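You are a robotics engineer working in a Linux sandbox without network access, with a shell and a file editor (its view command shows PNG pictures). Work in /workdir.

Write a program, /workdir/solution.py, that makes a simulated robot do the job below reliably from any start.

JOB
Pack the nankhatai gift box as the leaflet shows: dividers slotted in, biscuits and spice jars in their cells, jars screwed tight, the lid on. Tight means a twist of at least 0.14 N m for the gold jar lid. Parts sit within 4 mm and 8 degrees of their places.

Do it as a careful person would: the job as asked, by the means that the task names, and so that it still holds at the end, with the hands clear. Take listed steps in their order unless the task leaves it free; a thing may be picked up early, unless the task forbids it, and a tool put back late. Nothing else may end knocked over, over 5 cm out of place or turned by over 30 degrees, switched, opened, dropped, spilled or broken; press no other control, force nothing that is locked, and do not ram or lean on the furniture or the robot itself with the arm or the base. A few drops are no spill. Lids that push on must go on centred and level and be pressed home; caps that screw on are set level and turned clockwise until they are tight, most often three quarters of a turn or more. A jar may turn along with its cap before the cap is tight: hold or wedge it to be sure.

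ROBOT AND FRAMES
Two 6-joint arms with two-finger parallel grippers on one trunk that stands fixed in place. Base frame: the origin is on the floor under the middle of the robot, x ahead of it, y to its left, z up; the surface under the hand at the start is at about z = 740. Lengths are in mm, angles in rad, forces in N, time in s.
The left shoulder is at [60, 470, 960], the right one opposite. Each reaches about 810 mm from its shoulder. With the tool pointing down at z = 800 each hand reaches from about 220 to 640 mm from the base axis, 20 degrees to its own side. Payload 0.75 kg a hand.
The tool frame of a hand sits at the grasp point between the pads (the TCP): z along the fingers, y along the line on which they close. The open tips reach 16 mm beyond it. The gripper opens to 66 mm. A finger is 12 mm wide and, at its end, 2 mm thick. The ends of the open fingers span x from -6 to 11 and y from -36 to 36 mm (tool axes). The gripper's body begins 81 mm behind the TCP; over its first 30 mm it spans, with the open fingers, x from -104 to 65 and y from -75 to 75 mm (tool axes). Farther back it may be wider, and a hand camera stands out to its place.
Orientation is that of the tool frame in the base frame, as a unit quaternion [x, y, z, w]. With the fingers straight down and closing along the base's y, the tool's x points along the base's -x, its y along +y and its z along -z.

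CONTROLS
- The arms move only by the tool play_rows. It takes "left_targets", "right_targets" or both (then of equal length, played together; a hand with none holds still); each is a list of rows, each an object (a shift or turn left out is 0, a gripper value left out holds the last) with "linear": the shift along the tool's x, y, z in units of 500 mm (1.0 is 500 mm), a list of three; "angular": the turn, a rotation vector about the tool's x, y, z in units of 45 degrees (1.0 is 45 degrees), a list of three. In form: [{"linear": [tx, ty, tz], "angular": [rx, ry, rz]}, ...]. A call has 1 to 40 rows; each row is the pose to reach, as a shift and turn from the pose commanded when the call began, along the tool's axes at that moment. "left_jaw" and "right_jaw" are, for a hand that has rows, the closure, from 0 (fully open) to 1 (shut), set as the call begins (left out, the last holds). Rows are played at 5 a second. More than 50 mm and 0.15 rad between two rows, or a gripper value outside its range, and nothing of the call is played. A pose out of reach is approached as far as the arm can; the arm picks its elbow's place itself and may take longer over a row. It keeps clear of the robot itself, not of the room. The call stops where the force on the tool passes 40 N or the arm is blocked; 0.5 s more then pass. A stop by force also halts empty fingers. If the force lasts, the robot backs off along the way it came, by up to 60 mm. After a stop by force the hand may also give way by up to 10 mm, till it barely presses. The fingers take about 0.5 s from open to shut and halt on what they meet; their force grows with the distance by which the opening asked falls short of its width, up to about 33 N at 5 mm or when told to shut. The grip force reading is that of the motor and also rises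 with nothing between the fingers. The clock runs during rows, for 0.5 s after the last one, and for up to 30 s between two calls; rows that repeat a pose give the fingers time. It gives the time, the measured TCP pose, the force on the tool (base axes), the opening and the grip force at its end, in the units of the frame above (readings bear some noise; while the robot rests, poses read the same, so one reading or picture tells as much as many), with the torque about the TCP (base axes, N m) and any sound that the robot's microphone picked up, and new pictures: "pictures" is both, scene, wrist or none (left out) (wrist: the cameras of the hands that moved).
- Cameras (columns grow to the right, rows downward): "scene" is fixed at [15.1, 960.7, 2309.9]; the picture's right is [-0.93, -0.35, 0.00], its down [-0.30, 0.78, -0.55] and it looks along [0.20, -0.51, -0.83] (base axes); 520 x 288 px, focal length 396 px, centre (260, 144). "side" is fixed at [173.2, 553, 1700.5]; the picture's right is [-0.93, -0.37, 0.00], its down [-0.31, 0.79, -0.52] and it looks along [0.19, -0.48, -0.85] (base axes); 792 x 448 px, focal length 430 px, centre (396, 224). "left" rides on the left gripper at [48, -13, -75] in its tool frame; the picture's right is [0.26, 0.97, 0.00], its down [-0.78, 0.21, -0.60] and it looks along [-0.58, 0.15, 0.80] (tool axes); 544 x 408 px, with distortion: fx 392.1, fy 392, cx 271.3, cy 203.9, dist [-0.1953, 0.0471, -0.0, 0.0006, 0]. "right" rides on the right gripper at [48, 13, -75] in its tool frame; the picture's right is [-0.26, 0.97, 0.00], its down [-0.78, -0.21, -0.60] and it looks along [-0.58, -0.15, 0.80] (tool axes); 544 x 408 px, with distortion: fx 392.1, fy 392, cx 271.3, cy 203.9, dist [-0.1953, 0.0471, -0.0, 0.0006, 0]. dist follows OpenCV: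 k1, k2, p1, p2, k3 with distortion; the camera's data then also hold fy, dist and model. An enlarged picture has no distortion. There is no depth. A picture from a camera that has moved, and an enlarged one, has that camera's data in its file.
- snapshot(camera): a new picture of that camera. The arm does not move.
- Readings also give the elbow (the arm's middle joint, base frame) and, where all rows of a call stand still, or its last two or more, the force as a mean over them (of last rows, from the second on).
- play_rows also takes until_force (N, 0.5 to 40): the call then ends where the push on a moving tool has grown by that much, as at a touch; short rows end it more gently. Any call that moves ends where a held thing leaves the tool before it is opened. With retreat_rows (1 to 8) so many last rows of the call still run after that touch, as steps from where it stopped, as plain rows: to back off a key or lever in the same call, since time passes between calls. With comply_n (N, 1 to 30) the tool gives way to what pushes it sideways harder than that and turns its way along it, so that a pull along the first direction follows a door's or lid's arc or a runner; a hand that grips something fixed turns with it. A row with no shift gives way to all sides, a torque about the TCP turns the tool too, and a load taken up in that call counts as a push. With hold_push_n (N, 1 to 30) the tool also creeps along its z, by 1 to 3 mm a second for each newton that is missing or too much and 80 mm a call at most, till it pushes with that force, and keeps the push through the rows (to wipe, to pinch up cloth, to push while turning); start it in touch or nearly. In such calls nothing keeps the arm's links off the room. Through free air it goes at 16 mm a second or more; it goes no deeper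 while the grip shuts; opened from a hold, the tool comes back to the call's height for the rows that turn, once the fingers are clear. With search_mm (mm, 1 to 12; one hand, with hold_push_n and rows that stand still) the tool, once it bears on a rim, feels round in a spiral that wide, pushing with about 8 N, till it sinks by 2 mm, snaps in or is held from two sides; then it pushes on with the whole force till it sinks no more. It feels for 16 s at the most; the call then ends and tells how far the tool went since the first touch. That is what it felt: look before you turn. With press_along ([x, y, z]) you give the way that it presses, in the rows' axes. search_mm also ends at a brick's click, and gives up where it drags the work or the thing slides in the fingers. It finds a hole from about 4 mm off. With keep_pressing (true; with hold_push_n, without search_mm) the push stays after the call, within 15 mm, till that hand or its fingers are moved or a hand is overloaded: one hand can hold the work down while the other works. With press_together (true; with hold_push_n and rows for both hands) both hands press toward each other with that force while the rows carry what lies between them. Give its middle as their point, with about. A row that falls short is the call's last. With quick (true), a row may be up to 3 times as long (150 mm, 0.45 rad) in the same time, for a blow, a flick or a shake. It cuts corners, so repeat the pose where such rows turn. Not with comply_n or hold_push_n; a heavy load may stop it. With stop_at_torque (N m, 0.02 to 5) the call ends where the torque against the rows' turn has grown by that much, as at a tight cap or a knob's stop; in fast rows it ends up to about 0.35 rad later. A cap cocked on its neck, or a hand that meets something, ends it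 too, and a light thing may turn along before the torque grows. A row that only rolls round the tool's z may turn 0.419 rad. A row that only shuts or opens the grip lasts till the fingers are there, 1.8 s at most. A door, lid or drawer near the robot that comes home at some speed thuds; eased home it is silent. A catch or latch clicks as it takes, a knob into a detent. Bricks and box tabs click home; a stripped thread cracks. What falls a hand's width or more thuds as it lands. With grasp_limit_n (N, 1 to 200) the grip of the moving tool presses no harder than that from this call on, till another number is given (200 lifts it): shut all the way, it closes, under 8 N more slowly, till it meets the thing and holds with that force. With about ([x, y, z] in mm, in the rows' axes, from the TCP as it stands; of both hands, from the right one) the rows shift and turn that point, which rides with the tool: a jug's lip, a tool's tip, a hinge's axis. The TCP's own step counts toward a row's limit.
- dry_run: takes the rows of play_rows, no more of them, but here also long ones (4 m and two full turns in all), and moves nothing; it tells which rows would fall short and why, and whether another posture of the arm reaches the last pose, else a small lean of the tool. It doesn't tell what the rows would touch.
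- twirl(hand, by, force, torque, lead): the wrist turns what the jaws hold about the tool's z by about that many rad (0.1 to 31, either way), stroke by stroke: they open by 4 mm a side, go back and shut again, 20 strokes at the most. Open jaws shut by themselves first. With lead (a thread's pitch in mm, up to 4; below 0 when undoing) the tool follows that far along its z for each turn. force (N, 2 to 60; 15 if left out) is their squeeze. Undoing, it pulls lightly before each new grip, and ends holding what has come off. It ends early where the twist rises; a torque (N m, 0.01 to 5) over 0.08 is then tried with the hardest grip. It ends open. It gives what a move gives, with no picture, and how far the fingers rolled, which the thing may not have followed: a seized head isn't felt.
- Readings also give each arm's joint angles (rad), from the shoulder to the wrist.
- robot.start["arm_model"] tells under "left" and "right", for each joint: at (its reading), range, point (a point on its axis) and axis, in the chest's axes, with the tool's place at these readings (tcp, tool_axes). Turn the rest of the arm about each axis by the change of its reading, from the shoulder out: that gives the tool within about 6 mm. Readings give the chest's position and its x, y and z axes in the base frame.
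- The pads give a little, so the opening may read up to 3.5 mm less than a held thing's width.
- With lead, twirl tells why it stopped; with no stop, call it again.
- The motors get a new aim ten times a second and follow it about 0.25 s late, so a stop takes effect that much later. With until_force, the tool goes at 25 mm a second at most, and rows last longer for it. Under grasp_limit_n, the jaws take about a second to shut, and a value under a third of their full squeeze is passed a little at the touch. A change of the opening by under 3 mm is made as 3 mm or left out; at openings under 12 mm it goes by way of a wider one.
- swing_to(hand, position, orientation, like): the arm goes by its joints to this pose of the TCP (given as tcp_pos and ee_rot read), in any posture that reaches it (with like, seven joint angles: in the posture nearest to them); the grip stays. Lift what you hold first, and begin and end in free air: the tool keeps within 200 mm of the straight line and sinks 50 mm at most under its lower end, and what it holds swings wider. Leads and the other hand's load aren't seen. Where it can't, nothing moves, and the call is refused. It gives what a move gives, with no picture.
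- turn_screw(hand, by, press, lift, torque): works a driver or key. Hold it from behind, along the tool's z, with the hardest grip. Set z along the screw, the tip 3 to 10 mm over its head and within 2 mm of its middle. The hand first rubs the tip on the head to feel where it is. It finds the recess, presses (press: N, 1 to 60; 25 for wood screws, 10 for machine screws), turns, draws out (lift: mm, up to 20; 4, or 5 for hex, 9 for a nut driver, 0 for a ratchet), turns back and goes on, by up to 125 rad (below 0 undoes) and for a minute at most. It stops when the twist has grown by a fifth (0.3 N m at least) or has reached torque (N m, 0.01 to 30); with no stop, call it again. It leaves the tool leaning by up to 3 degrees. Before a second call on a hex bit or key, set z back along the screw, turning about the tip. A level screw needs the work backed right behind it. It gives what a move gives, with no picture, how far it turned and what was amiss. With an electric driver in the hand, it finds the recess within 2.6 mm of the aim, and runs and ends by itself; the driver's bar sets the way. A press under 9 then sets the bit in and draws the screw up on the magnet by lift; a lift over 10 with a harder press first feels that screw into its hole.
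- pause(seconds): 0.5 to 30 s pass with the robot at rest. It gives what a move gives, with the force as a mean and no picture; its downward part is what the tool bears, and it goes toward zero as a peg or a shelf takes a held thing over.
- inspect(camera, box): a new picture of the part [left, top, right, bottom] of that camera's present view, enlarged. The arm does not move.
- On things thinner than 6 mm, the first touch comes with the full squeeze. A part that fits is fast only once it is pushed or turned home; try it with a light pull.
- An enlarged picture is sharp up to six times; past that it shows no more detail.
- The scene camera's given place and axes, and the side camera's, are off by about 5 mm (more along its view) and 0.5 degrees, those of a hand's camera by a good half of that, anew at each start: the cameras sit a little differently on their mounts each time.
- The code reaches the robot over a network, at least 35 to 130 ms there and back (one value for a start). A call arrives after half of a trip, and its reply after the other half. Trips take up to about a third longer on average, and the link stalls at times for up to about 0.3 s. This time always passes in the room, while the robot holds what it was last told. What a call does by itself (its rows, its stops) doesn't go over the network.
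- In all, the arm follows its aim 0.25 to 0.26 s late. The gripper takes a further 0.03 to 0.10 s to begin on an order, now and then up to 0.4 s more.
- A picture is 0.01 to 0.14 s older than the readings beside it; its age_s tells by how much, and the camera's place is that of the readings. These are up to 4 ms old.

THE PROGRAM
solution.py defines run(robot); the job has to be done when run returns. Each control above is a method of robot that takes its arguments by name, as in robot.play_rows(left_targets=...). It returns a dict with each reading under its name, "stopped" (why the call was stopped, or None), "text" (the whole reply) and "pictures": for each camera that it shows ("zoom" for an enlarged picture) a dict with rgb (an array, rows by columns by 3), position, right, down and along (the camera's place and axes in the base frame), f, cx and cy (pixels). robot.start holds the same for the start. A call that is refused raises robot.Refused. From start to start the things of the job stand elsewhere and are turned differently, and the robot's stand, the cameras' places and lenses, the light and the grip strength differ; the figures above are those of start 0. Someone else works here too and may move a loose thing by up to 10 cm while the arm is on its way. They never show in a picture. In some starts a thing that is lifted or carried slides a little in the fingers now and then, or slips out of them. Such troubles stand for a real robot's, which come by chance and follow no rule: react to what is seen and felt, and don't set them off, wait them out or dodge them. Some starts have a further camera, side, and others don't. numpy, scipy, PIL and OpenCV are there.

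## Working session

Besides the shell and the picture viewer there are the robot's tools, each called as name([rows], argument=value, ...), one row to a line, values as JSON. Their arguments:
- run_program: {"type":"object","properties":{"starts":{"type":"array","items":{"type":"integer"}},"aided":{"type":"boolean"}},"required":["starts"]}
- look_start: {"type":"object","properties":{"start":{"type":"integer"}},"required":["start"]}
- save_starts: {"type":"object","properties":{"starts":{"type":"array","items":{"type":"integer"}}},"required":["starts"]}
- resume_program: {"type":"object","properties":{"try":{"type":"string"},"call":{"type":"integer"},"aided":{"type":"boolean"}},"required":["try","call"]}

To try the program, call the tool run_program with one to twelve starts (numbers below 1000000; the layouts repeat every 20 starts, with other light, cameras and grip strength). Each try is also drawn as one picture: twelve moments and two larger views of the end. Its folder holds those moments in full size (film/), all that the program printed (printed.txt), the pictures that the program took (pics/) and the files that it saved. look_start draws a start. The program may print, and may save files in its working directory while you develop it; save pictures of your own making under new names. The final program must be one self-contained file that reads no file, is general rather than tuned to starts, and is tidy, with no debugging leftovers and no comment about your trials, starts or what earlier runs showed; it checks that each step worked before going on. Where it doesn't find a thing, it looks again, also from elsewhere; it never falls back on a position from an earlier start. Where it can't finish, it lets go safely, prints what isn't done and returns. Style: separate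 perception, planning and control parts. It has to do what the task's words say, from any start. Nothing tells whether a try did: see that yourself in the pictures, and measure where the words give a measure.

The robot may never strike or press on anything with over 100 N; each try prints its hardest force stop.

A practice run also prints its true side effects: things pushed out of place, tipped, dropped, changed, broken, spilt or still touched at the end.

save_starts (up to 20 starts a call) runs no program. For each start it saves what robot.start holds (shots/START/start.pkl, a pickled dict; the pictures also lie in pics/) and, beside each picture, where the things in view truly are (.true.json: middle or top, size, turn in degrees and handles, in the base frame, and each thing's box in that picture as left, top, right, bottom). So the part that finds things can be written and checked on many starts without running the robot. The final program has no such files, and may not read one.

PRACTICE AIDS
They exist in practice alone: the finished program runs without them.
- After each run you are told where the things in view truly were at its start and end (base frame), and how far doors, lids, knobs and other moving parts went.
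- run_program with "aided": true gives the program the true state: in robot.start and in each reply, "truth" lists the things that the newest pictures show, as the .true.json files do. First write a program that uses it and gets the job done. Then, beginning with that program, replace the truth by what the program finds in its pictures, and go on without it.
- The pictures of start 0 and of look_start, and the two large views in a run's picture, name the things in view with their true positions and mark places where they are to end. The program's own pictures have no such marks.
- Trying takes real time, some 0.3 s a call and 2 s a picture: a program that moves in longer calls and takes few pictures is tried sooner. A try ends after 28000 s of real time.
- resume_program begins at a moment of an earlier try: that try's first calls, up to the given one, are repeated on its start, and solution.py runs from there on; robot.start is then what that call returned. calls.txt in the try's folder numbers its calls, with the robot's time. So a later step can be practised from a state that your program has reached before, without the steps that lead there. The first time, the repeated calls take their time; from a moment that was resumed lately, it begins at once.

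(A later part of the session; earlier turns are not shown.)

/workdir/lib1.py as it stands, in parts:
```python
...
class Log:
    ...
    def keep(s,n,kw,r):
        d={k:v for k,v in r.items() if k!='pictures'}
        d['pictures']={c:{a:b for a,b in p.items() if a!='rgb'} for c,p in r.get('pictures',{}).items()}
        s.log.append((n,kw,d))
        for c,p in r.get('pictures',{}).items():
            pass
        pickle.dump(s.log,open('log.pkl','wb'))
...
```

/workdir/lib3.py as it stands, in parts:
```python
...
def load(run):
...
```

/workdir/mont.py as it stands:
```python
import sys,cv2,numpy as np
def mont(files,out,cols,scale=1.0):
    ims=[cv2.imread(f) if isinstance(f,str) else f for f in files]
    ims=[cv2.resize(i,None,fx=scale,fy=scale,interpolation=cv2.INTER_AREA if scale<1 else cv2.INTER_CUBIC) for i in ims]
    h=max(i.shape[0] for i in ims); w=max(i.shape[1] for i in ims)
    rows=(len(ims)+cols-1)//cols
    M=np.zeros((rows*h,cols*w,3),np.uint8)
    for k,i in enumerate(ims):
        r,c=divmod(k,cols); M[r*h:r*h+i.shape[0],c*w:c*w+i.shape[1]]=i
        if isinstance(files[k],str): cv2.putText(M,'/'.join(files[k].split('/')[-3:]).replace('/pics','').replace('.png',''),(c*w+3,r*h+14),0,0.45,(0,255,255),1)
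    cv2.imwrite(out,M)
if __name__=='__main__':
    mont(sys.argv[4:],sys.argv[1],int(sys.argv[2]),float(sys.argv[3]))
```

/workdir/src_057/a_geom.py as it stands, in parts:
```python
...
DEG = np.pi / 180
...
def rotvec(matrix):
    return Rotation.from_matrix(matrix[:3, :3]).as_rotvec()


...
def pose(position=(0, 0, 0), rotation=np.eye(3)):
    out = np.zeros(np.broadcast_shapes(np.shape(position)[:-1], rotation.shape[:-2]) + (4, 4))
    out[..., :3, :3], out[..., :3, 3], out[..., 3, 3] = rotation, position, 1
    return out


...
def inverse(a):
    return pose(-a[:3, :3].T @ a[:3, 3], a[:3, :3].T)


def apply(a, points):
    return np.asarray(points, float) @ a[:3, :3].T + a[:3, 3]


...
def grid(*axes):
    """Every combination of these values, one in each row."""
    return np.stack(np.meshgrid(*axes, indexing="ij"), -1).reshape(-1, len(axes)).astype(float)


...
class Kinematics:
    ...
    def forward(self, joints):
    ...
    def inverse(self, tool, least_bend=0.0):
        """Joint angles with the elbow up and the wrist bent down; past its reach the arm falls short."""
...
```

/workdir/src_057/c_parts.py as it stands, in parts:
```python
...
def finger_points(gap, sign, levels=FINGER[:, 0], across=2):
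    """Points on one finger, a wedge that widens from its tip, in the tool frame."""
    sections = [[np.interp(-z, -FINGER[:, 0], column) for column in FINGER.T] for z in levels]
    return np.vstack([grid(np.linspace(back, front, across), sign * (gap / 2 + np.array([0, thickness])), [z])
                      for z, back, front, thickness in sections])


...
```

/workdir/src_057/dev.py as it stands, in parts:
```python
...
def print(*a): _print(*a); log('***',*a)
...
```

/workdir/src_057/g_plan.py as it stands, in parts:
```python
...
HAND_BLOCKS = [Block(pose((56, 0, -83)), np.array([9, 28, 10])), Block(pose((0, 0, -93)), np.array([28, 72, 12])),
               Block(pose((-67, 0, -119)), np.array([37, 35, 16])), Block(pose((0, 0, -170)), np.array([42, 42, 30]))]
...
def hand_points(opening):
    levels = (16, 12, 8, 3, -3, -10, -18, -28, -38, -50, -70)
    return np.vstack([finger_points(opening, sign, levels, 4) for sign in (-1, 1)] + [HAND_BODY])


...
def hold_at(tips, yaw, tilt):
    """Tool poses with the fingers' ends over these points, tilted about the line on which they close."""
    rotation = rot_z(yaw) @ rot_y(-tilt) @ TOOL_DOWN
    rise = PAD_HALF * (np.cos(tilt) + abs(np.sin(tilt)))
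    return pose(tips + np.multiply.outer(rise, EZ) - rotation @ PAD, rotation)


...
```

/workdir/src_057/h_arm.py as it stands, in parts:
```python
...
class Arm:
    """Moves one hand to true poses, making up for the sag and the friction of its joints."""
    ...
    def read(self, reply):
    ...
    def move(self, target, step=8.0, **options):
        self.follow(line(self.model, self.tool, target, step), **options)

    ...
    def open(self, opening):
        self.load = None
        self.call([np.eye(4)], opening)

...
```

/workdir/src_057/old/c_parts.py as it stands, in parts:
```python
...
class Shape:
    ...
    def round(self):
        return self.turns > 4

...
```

```bash
cd /workdir && ls runs/057_start407/pics | grep png | tail -70 | tr '\n' ' '; awk '$1>740' runs/057_start407/calls.txt | tr '\n' ';' | sed 's/ s play_rows//g; s/ s snapshot/P/g' | cut -c1-3000
```

```text
742_left.png 744_left.png 746_left.png 749_left.png 759_left.png 761_left.png 763_left.png 772_left.png 774_left.png 776_left.png 785_left.png 787_left.png 789_left.png 799_left.png 801_left.png 803_left.png 805_left.png 807_left.png 809_left.png 818_left.png 820_left.png 822_left.png 831_left.png 833_left.png 835_left.png 844_left.png 846_left.png 848_left.png 851_left.png 853_left.png 862_left.png 864_left.png 866_left.png 875_left.png 877_left.png 879_left.png 881_left.png 890_left.png 892_left.png 894_left.png 896_left.png 898_left.png 908_left.png 910_left.png 912_left.png 914_left.png 916_left.png 918_left.png 920_left.png 929_left.png 931_left.png 933_left.png 935_left.png 937_left.png 939_left.png 941_left.png 950_left.png 952_left.png 954_left.png 963_left.png 966_left.png 968_left.png 970_left.png 979_left.png 981_left.png 983_left.png 992_left.png 994_left.png 996_left.png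 998_left.png 741 1334.4;742 1335.2;743 1337.4;744 1337.5P;745 1339.6;746 1339.7P;747 1341.5;748 1341.7P;749 1344.3;750 1344.4P;751 1349.4;752 1349.5P;753 1351.7;754 1351.8P;755 1353.6;756 1354.6;757 1355.6;758 1356.7;759 1359.3;760 1360.3;761 1361.2;762 1363.3;763 1363.5P;764 1368.0;765 1368.1P;766 1370.2;767 1370.4P;768 1372.1;769 1373.1;770 1374.2;771 1375.0;772 1377.6;773 1378.7;774 1379.5;775 1381.6;776 1381.8P;777 1386.2;778 1386.3P;779 1388.5;780 1388.6P;781 1390.4;782 1391.4;783 1392.5;784 1393.5;785 1396.1;786 1397.2;787 1398.0;788 1400.2;789 1400.3P;790 1402.4;791 1402.5P;792 1404.4;793 1404.5P;794 1410.0;795 1410.1P;796 1412.3;797 1412.4P;798 1414.1;799 1415.2;800 1416.2;801 1417.2;802 1419.9;803 1420.9;804 1421.8;805 1423.9;806 1424.0P;807 1428.5;808 1428.7P;809 1430.8;810 1431.0P;811 1432.7;812 1433.7;813 1434.8;814 1435.8;815 1438.4;816 1439.5;817 1440.3;818 1442.4;819 1442.5P;820 1444.6;821 1444.8P;822 1449.9;823 1450.0P;824 1452.2;825 1452.3P;826 1454.0;827 1455.1;828 1456.1;829 1457.2;830 1459.8;831 1460.8;832 1461.7;833 1463.8;834 1463.9P;835 1466.0;836 1466.1P;837 1467.9;838 1468.0P;839 1473.2;840 1473.3P;841 1475.5;842 1475.6P;843 1477.3;844 1478.4;845 1479.4;846 1480.4;847 1483.1;848 1484.1;849 1484.9;850 1487.2;851 1487.3P;852 1489.4;853 1489.5P;854 1491.4;855 1491.5P;856 1494.1;857 1494.2P;858 1496.1;859 1496.2P;860 1501.1;861 1501.2P;862 1503.3;863 1503.5P;864 1505.2;865 1506.3;866 1507.4;867 1508.4;868 1511.0;869 1512.1;870 1512.9;871 1515.0;872 1515.2P;873 1517.2;874 1517.3P;875 1519.1;876 1519.2P;877 1521.8;878 1521.9P;879 1523.8;880 1523.9P;881 1528.7;882 1528.8P;883 1531.0;884 1531.1P;885 1532.9;886 1533.9;887 1534.9;888 1536.0;889 1538.6;890 1539.6;891 1540.5;892 1542.6;893 1542.7P;894 1547.1;895 1547.2P;896 1549.4;897 1549.5P;898 1551.2;899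 1552.5;900 1553.5;901 1554.5;902 1557.2;903 1558.2;904 1559.0;905 1561.2;906 1561.3P;907 1563.5;908 1563.6P;909 1568.6;910 1568.7P;911 1570.9;912 1571.0P;913 1572.8;914 1573.8;915 1574.8;916 1575.8;917 1578.5;918 1579.5;919 1580.4;920 1582.5;921 1582.6P;922 1587.3;923 1587.4P;924 1589.6;925 1589.7P;926 1591.5;927 1592.5;928 1593.5;929 1594.6;930 1597.3;931 1598.3;932 1599.2;933 1601.3;934 1601.4P;935 1603.5;936 1603.7P;937 1606.0;938 1606.1P;939 1610.9;940 1611.1P;941 1613.3;942 1613.4P;943 1615.1;944 1616.2;945 1617.2;946 1618.2;947 1620.9;948 1621.9;949 1622.8;950 1624.9;951 1625.0P;952 1629.6;953 1629.7P;954 1631.9;955 1632.0P;956 1633.8;957 1634.8;958 1635.8;959 1636.8;960 1639.5;961 1640.5;962 1641.4;963 1643.5;964 1643.6P;965 1645.7;966 1645.8P;967 1647.6;968 1647.7P;969 1652.6;970 1652.7P;971 1654.9;972 1655.0P;973 1656.9;974 1658.0;975 1659.0;976 1660.0;977 1662.7;978 1663.7;979 1664.5;980 1666.7;981 1666.8P;982 1671.4;983 1671.5P;984 1673.7;985 1673.8P;986 1675.6;987 1676.6;988 1677.6;989 1678.7;990 1681.3;991 1682.4;992 1683.2;993 1685.3;994 1685.5P;995 1687.6;996 1687.7P;997 1689.5;998 1689.6P;999 1692.1;1000 1692.2P;1001 1696.9;1002 1697.0P;1003 1699.2;1004 1699.4P;1005 1701.1;1006
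```

```bash
cd /workdir && python3 -c "
from PIL import Image
import glob
fs=['772','774','776','785','787','789']
im=Image.new('RGB',(544*3,408*2))
for i,f in enumerate(fs): im.paste(Image.open('runs/057_start407/pics/%s_left.png'%f),(544*(i%3),408*(i//3)))
im.save('v/o.png')"
```

```text
(no output)
```

View /workdir/v/o.png

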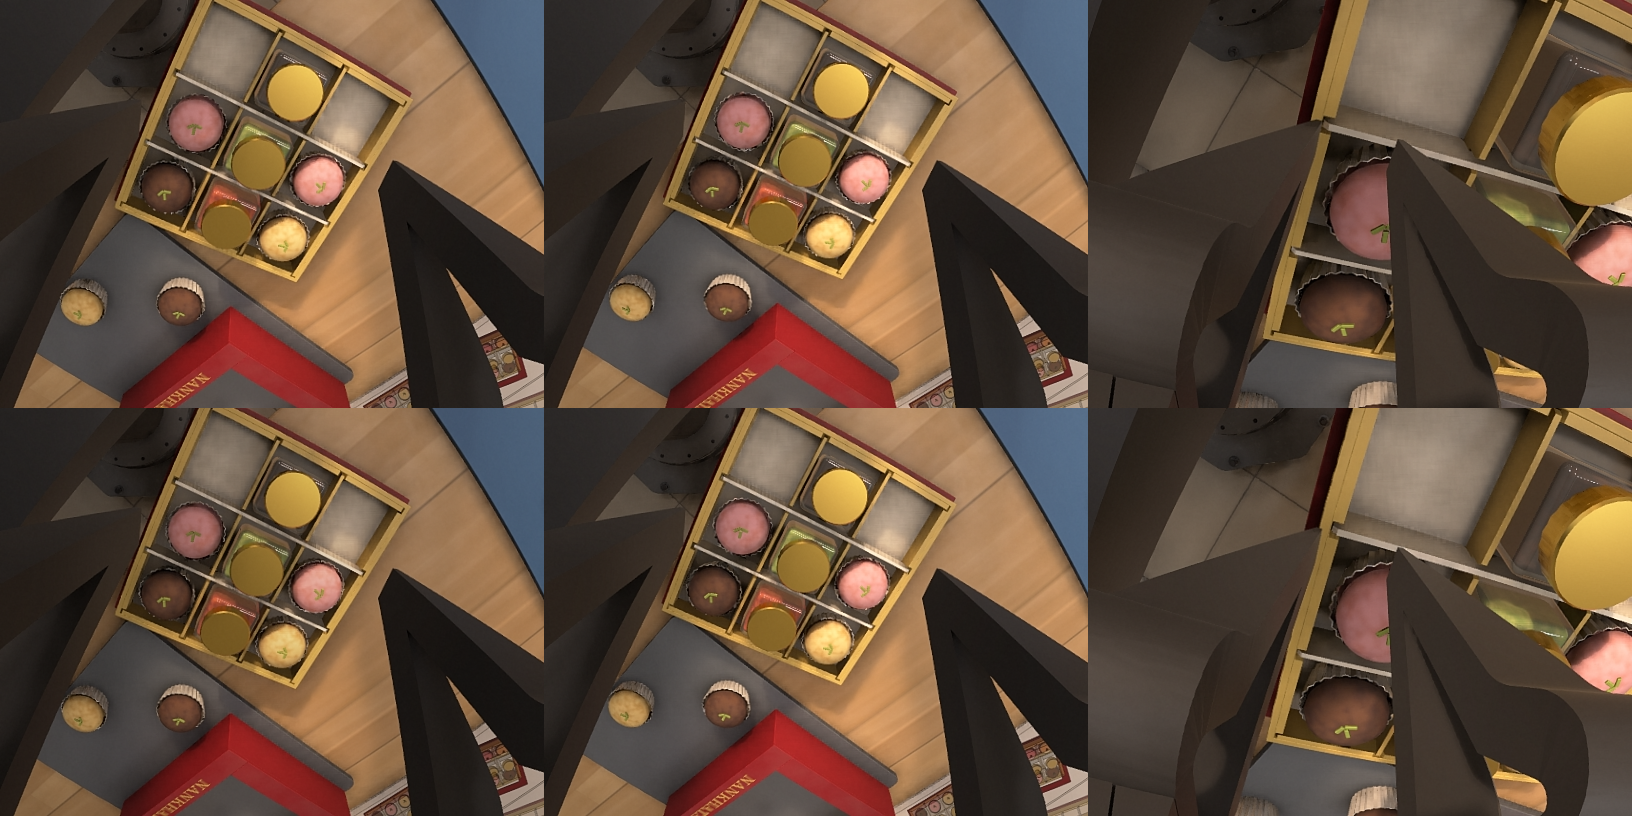

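```bash
cd /workdir && cp solution.py final_057.py && cat > solution.py <<'E'
def run(robot):
    print(robot.start['text'])
    for c in ('left','scene'):
        r=robot.snapshot(camera=c)
    try: robot.inspect(camera='side',box=[300,100,600,350])
    except Exception as e: print(e)
    r=robot.play_rows(left_targets=[{"linear":[0,0,0.01]},{"linear":[0,0,0.02]},{"linear":[0,0,0.02]}]); print(r['text'])
    print(robot.dry_run(left_targets=[{"linear":[0,0,0.02]}])['text'])
    robot.snapshot(camera='left')
E
```

```text
(no output)
```

resume_program(try="057_start407", call=768)

```text
start 407: the program ran to its end; ended at 1374 s after 6 calls; force stops 0; side effects: none; picture: runs/058_start407/film.png
truly, at the start (base frame, mm): gift box middle [467.0, 108.0, 753.0], turned -97.0 degrees; long divider middle [480.0, 400.0, 758.0], turned -90.0 degrees; long divider middle [520.0, 400.0, 758.0], turned -90.0 degrees; short divider middle [560.0, 400.0, 758.0], turned -90.0 degrees; short divider middle [600.0, 400.0, 758.0], turned -90.0 degrees; square saffron jar middle [332.0, 574.0, 762.0], turned -2.0 degrees; square pistachio jar middle [401.0, 265.0, 767.0], turned 2.0 degrees; square clove jar middle [436.0, 541.0, 766.0], turned 172.0 degrees; cardamom biscuit case middle [315.0, -157.0, 764.0], turned 178.0 degrees; rose biscuit case middle [306.0, -71.0, 764.0], turned -55.0 degrees; cocoa biscuit case middle [322.0, -247.0, 764.0], turned -87.0 degrees; cocoa biscuit case middle [385.0, -80.0, 764.0], turned -87.0 degrees; rose biscuit case middle [392.0, -244.0, 764.0], turned -87.0 degrees; cardamom biscuit case middle [488.0, -340.0, 756.0], turned -173.0 degrees; gift box lid middle [533.0, -155.0, 786.0], turned -87.0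 degrees; gold jar lid middle [513.0, 551.0, 746.0], turned 103.0 degrees
truly, at the end (base frame, mm): gift box middle [322.0, 85.0, 753.0], turned 110.0 degrees; long divider middle [349.0, 95.0, 756.0], turned 110.0 degrees; long divider middle [295.0, 75.0, 756.0], turned 110.0 degrees; short divider middle [333.0, 56.0, 756.0], turned -160.0 degrees; short divider middle [311.0, 114.0, 756.0], turned -160.0 degrees; square saffron jar middle [344.0, 28.0, 768.0], turned -159.0 degrees; square pistachio jar middle [322.0, 85.0, 768.0], turned 111.0 degrees; square clove jar middle [300.0, 142.0, 768.0], turned -69.0 degrees; cardamom biscuit case middle [315.0, -158.0, 764.0], turned 178.0 degrees; rose biscuit case middle [376.0, 106.0, 762.0], turned 163.0 degrees; cocoa biscuit case middle [291.0, 7.0, 762.0], turned -64.0 degrees; cocoa biscuit case middle [385.0, -81.0, 764.0], turned -87.0 degrees; rose biscuit case middle [269.0, 66.0, 762.0], turned -79.0 degrees; cardamom biscuit case middle [398.0, 46.0, 762.0], turned -166.0 degrees; gift box lid middle [533.0, -156.0, 786.0], turned -87.0 degrees; gold jar lid middle [322.0, 85.0, 787.0], turned 38.0 degrees
t: 1372.1
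left_tcp_pos: [218.7, 84.2, 792.0]
left_ee_rot: [0.61, 0.792, 0.0, 0.015]
left_ft_force: [-0.2, 0.9, 2.7]
left_torque: [0.17, 0.14, 0.03]
left_finger_gap: 20.2
left_grip_force: 0.0
left_joint angles: [1.187, 0.489, 0.0, 1.836, -0.019, 0.791, -0.113]
left_elbow: [131.9, 290.8, 1197.0]
left hand out of reach, approached as far as the arm can: row 5 (row 5: the arm would meet the robot's body; short by 6.0 mm and 0.0 rad)
right_tcp_pos: [282.7, -448.5, 995.8]
right_ee_rot: [0.025, 0.999, 0.012, -0.038]
right_ft_force: [3.2, 0.2, 0.3]
right_torque: [0.02, -0.01, 0.0]
right_finger_gap: 65.9
right_grip_force: 0.0
right_joint angles: [0.068, -0.374, 0.0, 2.168, 0.031, 1.422, 0.112]
right_elbow: [6.0, -474.1, 1260.9]
left joints allow a turn about the tool's z of: [0.524, 0.0]
chest position: [0.0, -0.0, 960.0]
chest axes: [[1.0, 0.0, 0.0], [0.0, 1.0, 0.0], [0.0, 0.0, 1.0]]
t: 1373.3
left_tcp_pos: [218.6, 84.3, 791.7]
left_ee_rot: [0.61, 0.792, 0.0, 0.015]
left_ft_force: [0.0, 0.1, 3.3]
left_torque: [0.17, 0.09, 0.05]
left_finger_gap: 20.2
left_grip_force: 0.0
left_joint angles: [1.187, 0.489, 0.0, 1.836, -0.019, 0.791, -0.113]
left_elbow: [131.9, 290.8, 1197.0]
left hand out of reach, approached as far as the arm can: row 1 (row 1: the arm would meet the robot's body; short by 5.0 mm and 0.0 rad)
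right_tcp_pos: [282.7, -448.5, 995.8]
right_ee_rot: [0.025, 0.999, 0.012, -0.038]
right_ft_force: [2.2, 0.0, 0.7]
right_torque: [0.02, -0.02, 0.0]
right_finger_gap: 65.9
right_grip_force: 0.1
right_joint angles: [0.068, -0.374, 0.0, 2.168, 0.031, 1.422, 0.112]
right_elbow: [6.0, -474.1, 1260.9]
left joints allow a turn about the tool's z of: [0.524, 0.0]
chest position: [0.0, -0.0, 960.0]
chest axes: [[1.0, 0.0, 0.0], [0.0, 1.0, 0.0], [0.0, 0.0, 1.0]]
left hand would fall short: row 1 (row 1: the arm would meet the robot's body; short by 9.0 mm and 0.0 rad; no clear posture reaches the last pose from here; it does with the tool turned by [-0.07, 0.262, -0.017] rad about the base axes)
```

```bash
cd /workdir && cp final_057.py solution.py && cat >> solution.py <<'E'

def run(robot):
    import re,time
    t0=time.time()
    def probe(side,T):
        now=pose(robot.start[side+'_tcp_pos'],Rotation.from_quat(robot.start[side+'_ee_rot']).as_matrix())
        over=pose((330,T[1,3],930),T[:3,:3]); over2=pose((T[0,3],T[1,3],930),T[:3,:3])
        rows=[{"linear":((inverse(now)@t)[:3,3]/500).tolist(),"angular":(rotvec(inverse(now)@t)/(np.pi/4)).tolist()} for t in (over,over2,T)]
        r=robot.dry_run(**{side+'_targets':rows})
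        return r['text']
    print(probe('left',hold_at(np.array([219.,84,755]),np.pi/2,0.)))
    for y in (84,200):
      for yaw in (0,90,-90):
        for tilt in (-20,0,20):
            out=[]
            for x in (160,180,200,220,240,260,280):
                t=probe('left',hold_at(np.array([x,y,750.]),yaw*DEG,tilt*DEG))
                m=re.findall(r'row (\d): ([^;]*); short by ([\d.]+)',t)
                out.append('%d:'%x+(','.join('%s%s%s'%(a,'B' if 'body' in b else '['+b[:18]+']',c) for a,b,c in m) or '-'))
            print(y,yaw,tilt,' '.join(out))
        if time.time()-t0>400: return
E
```

```text
(no output)
```

run_program(starts=[407], aided=true)

```text
start 407: the program ran to its end; ended at 16 s after 127 calls; force stops 0; side effects: none; picture: runs/059_start407/film.png
truly, at the start (base frame, mm): gift box middle [467.0, 108.0, 753.0], turned -97.0 degrees; long divider middle [480.0, 400.0, 758.0], turned -90.0 degrees; long divider middle [520.0, 400.0, 758.0], turned -90.0 degrees; short divider middle [560.0, 400.0, 758.0], turned -90.0 degrees; short divider middle [600.0, 400.0, 758.0], turned -90.0 degrees; square saffron jar middle [332.0, 574.0, 762.0], turned -2.0 degrees; square pistachio jar middle [401.0, 265.0, 767.0], turned 2.0 degrees; square clove jar middle [436.0, 541.0, 766.0], turned 172.0 degrees; cardamom biscuit case middle [315.0, -157.0, 764.0], turned 178.0 degrees; rose biscuit case middle [306.0, -71.0, 764.0], turned -55.0 degrees; cocoa biscuit case middle [322.0, -247.0, 764.0], turned -87.0 degrees; cocoa biscuit case middle [385.0, -80.0, 764.0], turned -87.0 degrees; rose biscuit case middle [392.0, -244.0, 764.0], turned -87.0 degrees; cardamom biscuit case middle [488.0, -340.0,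 756.0], turned -173.0 degrees; gift box lid middle [533.0, -155.0, 786.0], turned -87.0 degrees; gold jar lid middle [513.0, 551.0, 746.0], turned 103.0 degrees
truly, at the end (base frame, mm): gift box middle [467.0, 108.0, 753.0], turned -97.0 degrees; long divider middle [480.0, 400.0, 758.0], turned -90.0 degrees; long divider middle [520.0, 400.0, 758.0], turned -90.0 degrees; short divider middle [560.0, 400.0, 758.0], turned -90.0 degrees; short divider middle [600.0, 400.0, 758.0], turned -90.0 degrees; square saffron jar middle [332.0, 574.0, 762.0], turned -2.0 degrees; square pistachio jar middle [401.0, 265.0, 767.0], turned 2.0 degrees; square clove jar middle [436.0, 541.0, 766.0], turned 172.0 degrees; cardamom biscuit case middle [315.0, -157.0, 764.0], turned 178.0 degrees; rose biscuit case middle [306.0, -71.0, 764.0], turned -55.0 degrees; cocoa biscuit case middle [322.0, -247.0, 764.0], turned -87.0 degrees; cocoa biscuit case middle [385.0, -80.0, 764.0], turned -87.0 degrees; rose biscuit case middle [392.0, -244.0, 764.0], turned -87.0 degrees; cardamom biscuit case middle [488.0, -340.0, 756.0], turned -173.0 degrees; gift box lid middle [533.0, -155.0, 786.0], turned -87.0 degrees; gold jar lid middle [513.0, 551.0, 746.0], turned 103.0 degrees
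left hand would fall short: row 3 (row 3: the arm would meet the robot's body; short by 54.0 mm and 0.0 rad; no clear posture reaches the last pose from here; it does with the tool turned by [-0.367, 0.367, -0.017] rad about the base axes)
84 0 -20 160:3B82.0 180:3B79.0 200:- 220:- 240:- 260:- 280:-
84 0 0 160:3B83.0 180:3B82.0 200:- 220:- 240:- 260:- 280:-
84 0 20 160:3B83.0 180:3B77.0 200:3B44.0 220:3B17.0 240:3B18.0 260:3B10.0 280:-
84 90 -20 160:3B79.0 180:3B79.0 200:3B79.0 220:3B59.0 240:- 260:- 280:-
84 90 0 160:3B81.0 180:3B80.0 200:3B80.0 220:3B57.0 240:- 260:- 280:-
84 90 20 160:1[the arm would meet]17.0 180:1[the arm would meet]17.0 200:1[the arm would meet]17.0 220:1[the arm would meet]17.0 240:1[the arm would meet]17.0 260:1[the arm would meet]17.0 280:1[the arm would meet]17.0
84 -90 -20 160:1[the arm would meet]22.0 180:1[the arm would meet]22.0 200:1[the arm would meet]22.0 220:1[the arm would meet]22.0 240:1[the arm would meet]22.0 260:1[the arm would meet]22.0 280:1[the arm would meet]22.0
84 -90 0 160:3B81.0 180:3B80.0 200:3B80.0 220:3B57.0 240:- 260:- 280:-
84 -90 20 160:3B81.0 180:3B80.0 200:3B81.0 220:3B60.0 240:- 260:- 280:-
200 0 -20 160:3B84.0 180:3B80.0 200:- 220:- 240:- 260:- 280:-
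200 0 0 160:3B85.0 180:3B84.0 200:- 220:- 240:- 260:- 280:-
200 0 20 160:3B85.0 180:3B79.0 200:3B47.0 220:3B19.0 240:3B19.0 260:3B12.0 280:-
200 90 -20 160:3B81.0 180:3B81.0 200:3B80.0 220:3B60.0 240:- 260:- 280:-
200 90 0 160:3B81.0 180:3B81.0 200:3B80.0 220:3B58.0 240:- 260:- 280:-
200 90 20 160:3B81.0 180:3B81.0 200:3B81.0 220:3B60.0 240:- 260:- 280:-
200 -90 -20 160:3B81.0 180:3B81.0 200:3B80.0 220:3B60.0 240:- 260:- 280:-
200 -90 0 160:3B81.0 180:3B81.0 200:3B80.0 220:3B58.0 240:- 260:- 280:-
200 -90 20 160:3B81.0 180:3B81.0 200:3B81.0 220:3B61.0 240:- 260:- 280:-
```

```bash
cd /workdir && cp final_057.py solution.py && cat >> solution.py <<'E'

def run(robot):
    import re,time,pickle
    arms=[Arm(robot,'left'),Arm(robot,'right')]; arms[0].other,arms[1].other=arms[1],arms[0]
    for a in arms: a.move(a.rest,step=30)
    data=[]
    for arm,ys in ((arms[0],(60,300)),(arms[1],(-100,))):
      for opening in (20,62):
        arm.open(opening)
        now=arm.kinematics.forward(arm.command)
        for y in ys:
          for yaw in (0,45,90,-45,-90,135,-135,180)[:8 if y==60 else 3]:
            out=[]
            for tilt in (-24,-12,0,12,24,36):
              for z in (750,775)[:1+(y==60)]:
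                T=hold_at(np.array([150.,y,z]),yaw*DEG,tilt*DEG)
                ts=[pose((350,y,930),T[:3,:3]),pose((350,y,T[2,3]),T[:3,:3]),T]
                rows=[{"linear":((inverse(now)@t)[:3,3]/500).tolist(),"angular":(rotvec(inverse(now)@t)/(np.pi/4)).tolist()} for t in ts]
                t=robot.dry_run(**{arm.side+'_targets':rows})['text']
                m=re.findall(r'row (\d): ([^;]*); short by ([\d.]+)',t)
                ok=len(m)==1 and m[0][0]=='3' and 'body' in m[0][1]
                if ok: data.append((arm.side,opening,y,yaw,tilt,z,T,float(m[0][2])))
                out.append('%3.0f'%(150+float(m[0][2])) if ok else ' ? ')
            print(arm.side,opening,y,yaw,' '.join(out))
    pickle.dump(data,open('keep.pkl','wb'))
E
```

```text
(no output)
```

run_program(starts=[407], aided=true)

```text
start 407: the program ran to its end; ended at 44 s after 270 calls; force stops 0; side effects: none; picture: runs/060_start407/film.png
truly, at the start (base frame, mm): gift box middle [467.0, 108.0, 753.0], turned -97.0 degrees; long divider middle [480.0, 400.0, 758.0], turned -90.0 degrees; long divider middle [520.0, 400.0, 758.0], turned -90.0 degrees; short divider middle [560.0, 400.0, 758.0], turned -90.0 degrees; short divider middle [600.0, 400.0, 758.0], turned -90.0 degrees; square saffron jar middle [332.0, 574.0, 762.0], turned -2.0 degrees; square pistachio jar middle [401.0, 265.0, 767.0], turned 2.0 degrees; square clove jar middle [436.0, 541.0, 766.0], turned 172.0 degrees; cardamom biscuit case middle [315.0, -157.0, 764.0], turned 178.0 degrees; rose biscuit case middle [306.0, -71.0, 764.0], turned -55.0 degrees; cocoa biscuit case middle [322.0, -247.0, 764.0], turned -87.0 degrees; cocoa biscuit case middle [385.0, -80.0,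 764.0], turned -87.0 degrees; rose biscuit case middle [392.0, -244.0, 764.0], turned -87.0 degrees; cardamom biscuit case middle [488.0, -340.0, 756.0], turned -173.0 degrees; gift box lid middle [533.0, -155.0, 786.0], turned -87.0 degrees; gold jar lid middle [513.0, 551.0, 746.0], turned 103.0 degrees
truly, at the end (base frame, mm): gift box middle [467.0, 108.0, 753.0], turned -97.0 degrees; long divider middle [480.0, 400.0, 758.0], turned -90.0 degrees; long divider middle [520.0, 400.0, 758.0], turned -90.0 degrees; short divider middle [560.0, 400.0, 758.0], turned -90.0 degrees; short divider middle [600.0, 400.0, 758.0], turned -90.0 degrees; square saffron jar middle [332.0, 574.0, 762.0], turned -2.0 degrees; square pistachio jar middle [401.0, 265.0, 767.0], turned 2.0 degrees; square clove jar middle [436.0, 541.0, 766.0], turned 172.0 degrees; cardamom biscuit case middle [315.0, -157.0, 764.0], turned 178.0 degrees; rose biscuit case middle [306.0, -71.0, 764.0], turned -55.0 degrees; cocoa biscuit case middle [322.0, -247.0, 764.0], turned -87.0 degrees; cocoa biscuit case middle [385.0, -80.0, 764.0], turned -87.0 degrees; rose biscuit case middle [392.0, -244.0, 764.0], turned -87.0 degrees; cardamom biscuit case middle [488.0, -340.0, 756.0], turned -173.0 degrees; gift box lid middle [533.0, -155.0, 786.0], turned -87.0 degrees; gold jar lid middle [513.0, 551.0, 746.0], turned 103.0 degrees
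left 20 60 0 189 191 196 190 208 202 257 216 276 230 284 282
left 20 60 45 207 203 215 209 224 217 234 231 266 238 281 247
left 20 60 90 257 217 218 218 217 216 218 218 258 219  ?   ? 
left 20 60 -45 207 203 215 209 226 219 244 232 268 238 281 268
left 20 60 -90 256 217 218 218 219 218 218 218 256 219 256 218
left 20 60 135  ?   ?   ?   ?   ?   ?   ?   ?   ?   ?   ?   ? 
left 20 60 -135 304 241 256 233 225 222 216 211 208 204 206 198
left 20 60 180 336 233 222 218 210 205  ?   ?   ?   ?   ?   ? 
left 20 300 0 184 192 232 259 274 284
left 20 300 45 205 213 223 251 266 282
left 20 300 90 257 218 218 219 257 256
left 62 60 0 189 191 196 190 208 202 257 216 276 230 284 282
left 62 60 45 221 216 230 223 240 233 247 244 266 253 281 260
left 62 60 90 257 239 240 239 239 238 240 239 258 240  ?   ? 
left 62 60 -45 221 216 230 223 240 233 248 244 268 254 281 268
left 62 60 -90 256 239 240 238 240 239 240 239 256 240 256 240
left 62 60 135  ?   ?   ?   ?   ?   ?   ?   ?   ?   ?   ?   ? 
left 62 60 -135 304 255 256 245 241 236 233 227 222 219 214 212
left 62 60 180 336 233 222 218 210 205  ?   ?   ?   ?   ?   ? 
left 62 300 0 184 192 232 259 274 284
left 62 300 45 219 229 238 251 266 282
left 62 300 90 257 240 240 240 257 256
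right 20 -100 0 188 195 206 257 274 284
right 20 -100 45 205 214 224 244 266 280
right 20 -100 90 257 219 219 219 256 256
right 62 -100 0 188 195 206 257 274 284
right 62 -100 45 220 230 238 247 266 280
right 62 -100 90 257 240 240 240 256 256
```

```bash
cd /workdir && cat runs/056_*/printed.txt | sort | uniq -c | sort -rn | head -20; cat > t_keep.py <<'E'
import pickle,numpy as np
exec(open('final_057.py').read())
data=pickle.load(open('runs/060_start407/keep.pkl','rb'))
def minx(T,pts,X,Z):
    p=apply(T,pts); low=p[p[:,2]<Z]
    return 150+X-low[:,0].min()
corners=lambda b: apply(b.pose,grid(*[(-h,h) for h in b.half]))
for name,f in (('dense',lambda o:hand_points(o)),('corners',lambda o:np.vstack([corners(b) for b in HAND_BLOCKS]+[finger_points(o,s) for s in (-1,1)]))):
  for X,Z in ((180,833),(180,840),(183,845),(185,850)):
    e=np.array([minx(T,f(o),X,Z)-(150+d) for side,o,y,yaw,tilt,z,T,d in data])
    print(name,X,Z,np.percentile(e,[0,5,25,50,75,95,100]).round(), [(r[1],r[3],r[4],r[5],round(x)) for r,x in zip(data,e) if x<-6 and r[2]==60][:12])
E
python3 t_keep.py
```

```text
     12 The box is packed and closed.
      4 The clove jar isn't in its place.
      4 The cardamom biscuit isn't in its place.
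      3 The short divider has caught on something.
      3 The rose biscuit isn't in its place.
      2 The saffron jar isn't in its place.
      2 The pistachio jar isn't in its place.
      1 Trouble: the saffron jar is no longer where it was.
      1 Trouble: the left hand has shut to 41.4 mm instead of 49 mm.
      1 Trouble: the left hand has shut to 37.0 mm instead of 43.5 mm.
      1 Trouble: the jar lid is no longer where it was.
      1 Trouble: stopped in row 5 (right hand): the held thing left the tool; the commanded pose is now the measured one.
      1 The jar lid has caught on something.
      1 The cocoa biscuit has caught on something.
      1 The clove jar has caught on something.
      1 The cardamom biscuit has caught on something.
dense 180 833 [-25.  -5.  -1.   1.   3.   8.  32.] [(20, -135, -12, 750, -19), (20, -135, 36, 750, -6), (20, 180, -24, 750, -13), (62, 180, -24, 750, -13)]
dense 180 840 [-13.  -5.  -0.   2.   8.  26.  41.] [(20, -135, 36, 750, -6), (20, 180, -24, 750, -13), (62, 180, -24, 750, -13)]
dense 183 845 [-10.  -2.   3.   7.  14.  37.  93.] [(20, 180, -24, 750, -10), (62, 180, -24, 750, -10)]
dense 185 850 [-1.  1.  6. 13. 18. 42. 95.] []
corners 180 833 [-42. -29.  -5.  -0.   3.   8.  32.] [(20, 0, 0, 775, -15), (20, 0, 12, 775, -30), (20, 45, -24, 775, -8), (20, 45, -12, 775, -15), (20, 45, 0, 775, -24), (20, 45, 12, 775, -39), (20, 90, -12, 775, -26), (20, 90, 0, 775, -24), (20, 90, 12, 775, -26), (20, -45, -24, 775, -8), (20, -45, -12, 775, -15), (20, -45, 0, 775, -26)]
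corners 180 840 [-30. -20.  -2.   2.   8.  26.  41.] [(20, 0, 0, 775, -15), (20, 45, -24, 775, -8), (20, 45, -12, 775, -15), (20, 45, 0, 775, -24), (20, 90, 0, 775, -24), (20, -45, -24, 775, -8), (20, -45, -12, 775, -15), (20, -45, 0, 775, -26), (20, -90, 0, 775, -26), (20, -135, 0, 775, -30), (20, -135, 12, 775, -18), (20, -135, 24, 775, -11)]
corners 183 845 [-16.  -5.   3.   7.  14.  37.  93.] [(20, 45, -12, 775, -12), (20, -45, -12, 775, -12), (20, -135, 12, 775, -15), (20, -135, 24, 775, -8), (20, 180, -24, 750, -10), (62, 45, -12, 775, -11), (62, -45, -12, 775, -11), (62, -135, 12, 775, -16), (62, -135, 24, 775, -8), (62, 180, -24, 750, -10)]
corners 185 850 [-6.  0.  6. 11. 17. 42. 95.] []
```

```bash
cd /workdir && ls runs/057_start406/pics | grep png | sort -n | tail -110 | sed 's/.png//; s/_left/L/; s/_right/R/' | tr '\n' ' '
```

```text
607R 609R 615R 624R 626R 628R 630R 637R 646R 648R 650R 652R 658R 668R 671R 673R 675R 677R 679R 681R 683R 685R 687R 689R 691R 693R 695R 697R 703R 706L 709R 713L 716R 719L 722R 725L 728R 731L 735R 738L 750R 752R 754R 756R 758R 760R 762R 764R 766R 768R 770R 772R 774R 776R 783R 786L 789R 792L 795R 798L 801R 805L 808R 811L 814R 817L 830R 832R 834R 836R 838R 841R 843R 845R 847R 849R 851R 853R 855R 861R 864L 867R 870L 873R 876L 880R 883L 886R 889L 892R 895L 909R 911R 913R 915R 917R 919R 922R 924R 926R 928R 930R 932R 934R 936R 942R 945L 948R 950R 962R 
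```

```bash
cd /workdir && cat > pv.py <<'E'
import sys,glob
from PIL import Image
r=sys.argv[1]; fs=sys.argv[2:]
im=Image.new('RGB',(544*3,408*((len(fs)+2)//3)))
for i,f in enumerate(fs): im.paste(Image.open(glob.glob('runs/%s/pics/%s_*.png'%(r,f))[0]),(544*(i%3),408*(i//3)))
im.save('v/o.png')
E
python3 pv.py 057_start406 697 703 706 709 713 716
```

```text
(no output)
```

View /workdir/v/o.png

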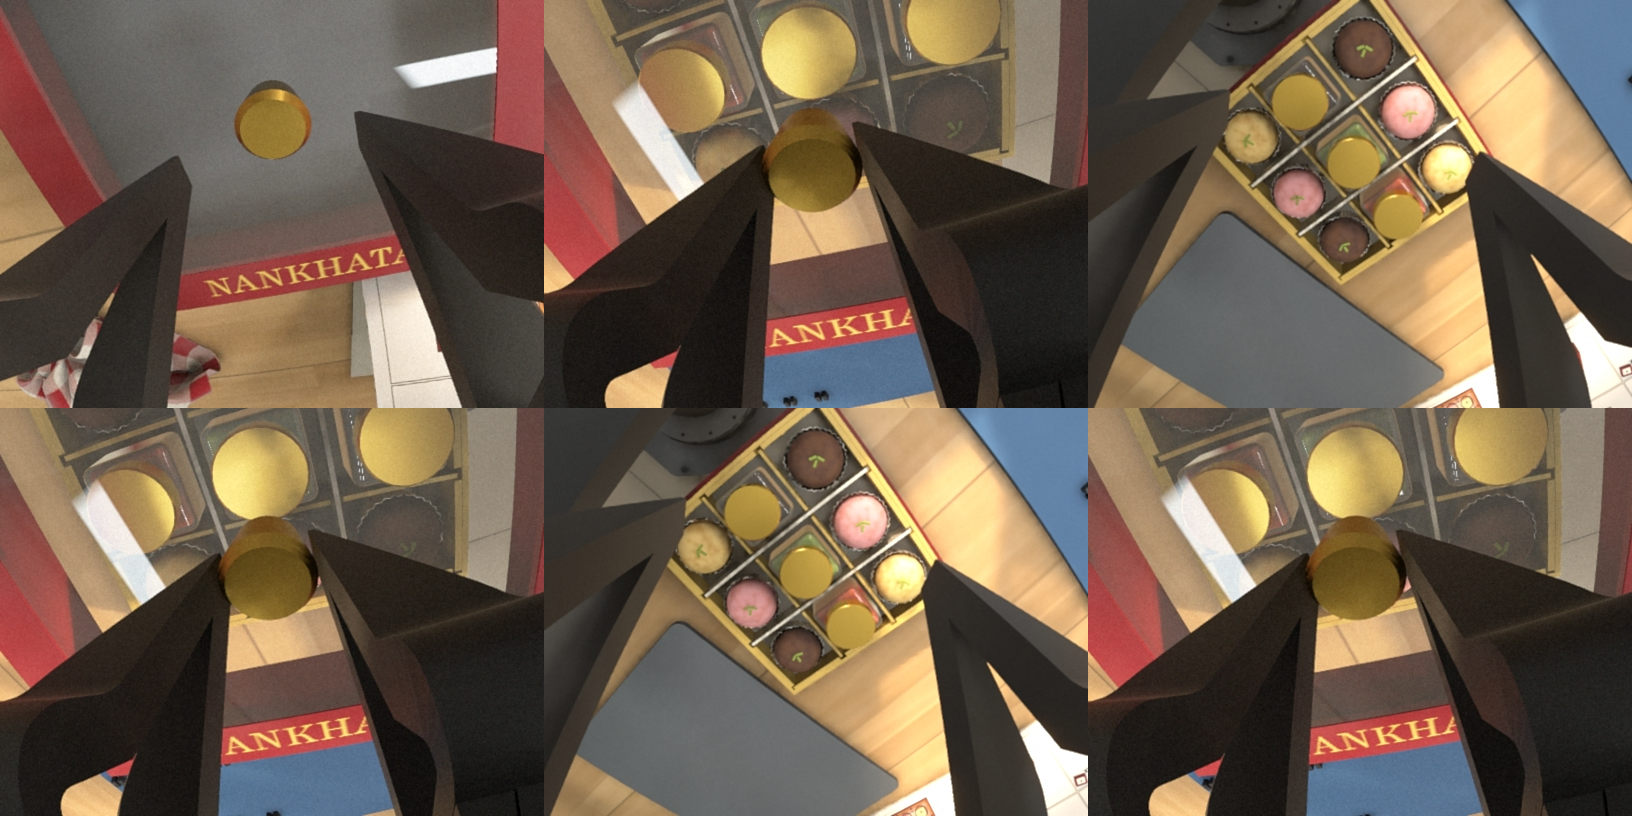

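```bash
cd /workdir && for r in runs/056_* runs/046_* runs/040_*; do echo -n "$r: "; awk '/STEP.*box lid/{f=1} f&&/held/{getline; printf "%s %s %s | ", $3,$4,($NF=="BAD"?"BAD":"")}' $r/dev.txt; echo; done; cat lib4.py | head -40
```

```text
runs/056_start300: 80/210 w0.22 BAD | 107/211 w0.46  | 
runs/056_start301: 137/208 w0.60  | 
runs/056_start302: 75/177 w0.29 BAD | 76/183 w0.30 BAD | 87/196 w0.30 BAD | 81/181 w0.38 BAD | 90/191 w0.37  | 
runs/056_start304: 114/193 w0.48  | 
runs/056_start305: 138/231 w0.50  | 
runs/056_start307: 110/196 w0.48  | 
runs/056_start308: 111/189 w0.48  | 
runs/056_start311: 97/174 w0.49  | 
runs/056_start313: 95/205 w0.38  | 
runs/056_start314: 85/220 w0.31 BAD | 93/237 w0.31 BAD | 109/231 w0.40  | 
runs/056_start318: 115/149 w0.69  | 
runs/056_start319: 170/295 w0.48  | 
runs/046_start200: 114/230 w0.43  | 
runs/046_start201: 132/195 w0.66  | 
runs/046_start203: 116/234 w0.40  | 
runs/046_start204: 106/191 w0.49  | 
runs/046_start207: 110/196 w0.51  | 
runs/046_start209: 152/270 w0.41  | 
runs/046_start210: 115/221 w0.43  | 
runs/046_start211: 96/200 w0.43  | 
runs/046_start215: 196/300 w0.63  | 
runs/046_start216: 71/210 w0.24 BAD | 114/218 w0.43  | 
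runs/046_start217: 
runs/046_start218: 122/163 w0.67  | 
runs/040_start160: 
runs/040_start162: 108/226 w0.40  | 
runs/040_start163: 
runs/040_start165: 133/226 w0.47  | 
runs/040_start166: 127/242 w0.41  | 
runs/040_start168: 125/223 w0.43  | 
runs/040_start169: 
runs/040_start171: 99/198 w0.46  | 
runs/040_start172: 117/215 w0.51  | 
runs/040_start173: 103/202 w0.44  | 
runs/040_start174: 110/200 w0.49  | 
runs/040_start179: 115/227 w0.44  | 
import pickle,cv2,numpy as np,glob,time,io,sys
exec(''.join(open(f'/workdir/src/{n}.py').read() for n in ('a_geom','b_vision','c_parts','d_find','e_calib','f_scene','g_plan','h_arm','i_job')))
from mont import mont
np.set_printoptions(precision=1,suppress=True,linewidth=200)
_l=open('/workdir/lib2.py').read(); exec(_l[_l.index('def ray'):_l.index('def log(')])
def fmt(d): return '['+' '.join('%.1f'%v for v in np.r_[d[:3],d[3:]/DEG])+']'
def loads(b):
    g=dict(globals()); g.update({'STEP%d'%i:s for i,s in enumerate(STEPS)}); g['robot']=None; g.update({'FALLEN%d'%i:s for i,s in enumerate(sum(FALLEN.values(),[]))}); g.update({'FGRIP%d'%i:GRIPS.get(s) for i,s in enumerate(sum(FALLEN.values(),[]))})
    return type('U',(pickle.Unpickler,),{'persistent_load':lambda s,p:g[p]})(io.BytesIO(b)).load()
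def rundir(r): return glob.glob('/workdir/runs/%03d_*'%r)[0] if isinstance(r,int) else '/workdir/runs/'+r
def raw(r):
    f=open(rundir(r)+'/pics.pkl','rb'); out={}
    while 1:
        try: v=pickle.load(f); out[v[0]]=v
        except EOFError: return out
def getpic(v):
    n,tag,side,q,cam,cast,tool,gap,st=v; q=dict(q); q['rgb']=cv2.imdecode(np.frombuffer(q['rgb'],np.uint8),1)
    p=Picture(q,cam,cast); p.n=n; p.tag=tag; p.side=side; p.tool=tool; p.gap=gap; p.scene,p.load=loads(st); p.scene.__dict__.setdefault('upset',set()); p.scene.__dict__.setdefault('hand',[]); return fingers(p)
def overlay(p,k=1.5,things=True):
    sc=p.scene; im=draw(p,box_outline,sc.box if sc.box is not None else np.eye(4),k,col=(255,255,0))
    for t in sc.things if things else []:
        P=p.tool@inverse(p.load.hold) if p.load and p.load.thing is t else t.pose
        if (P[:3,3]-p.camera[:3,3])@p.camera[:3,2]>30: draw(p,t.shape.outline,P,k,im,(0,255,0))
    cv2.putText(im,str(p.n),(5,20),0,.7,(0,255,255),2); return im
def sheet(ims,cols,name='v/o.png'):
    h=max(i.shape[0] for i in ims); w=max(i.shape[1] for i in ims); rows=-(-len(ims)//cols); out=np.zeros((rows*h,cols*w,3),np.uint8)
    for i,m in enumerate(ims): out[i//cols*h:i//cols*h+m.shape[0],i%cols*w:i%cols*w+m.shape[1]]=m
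    cv2.imwrite('/workdir/'+name,out)
```

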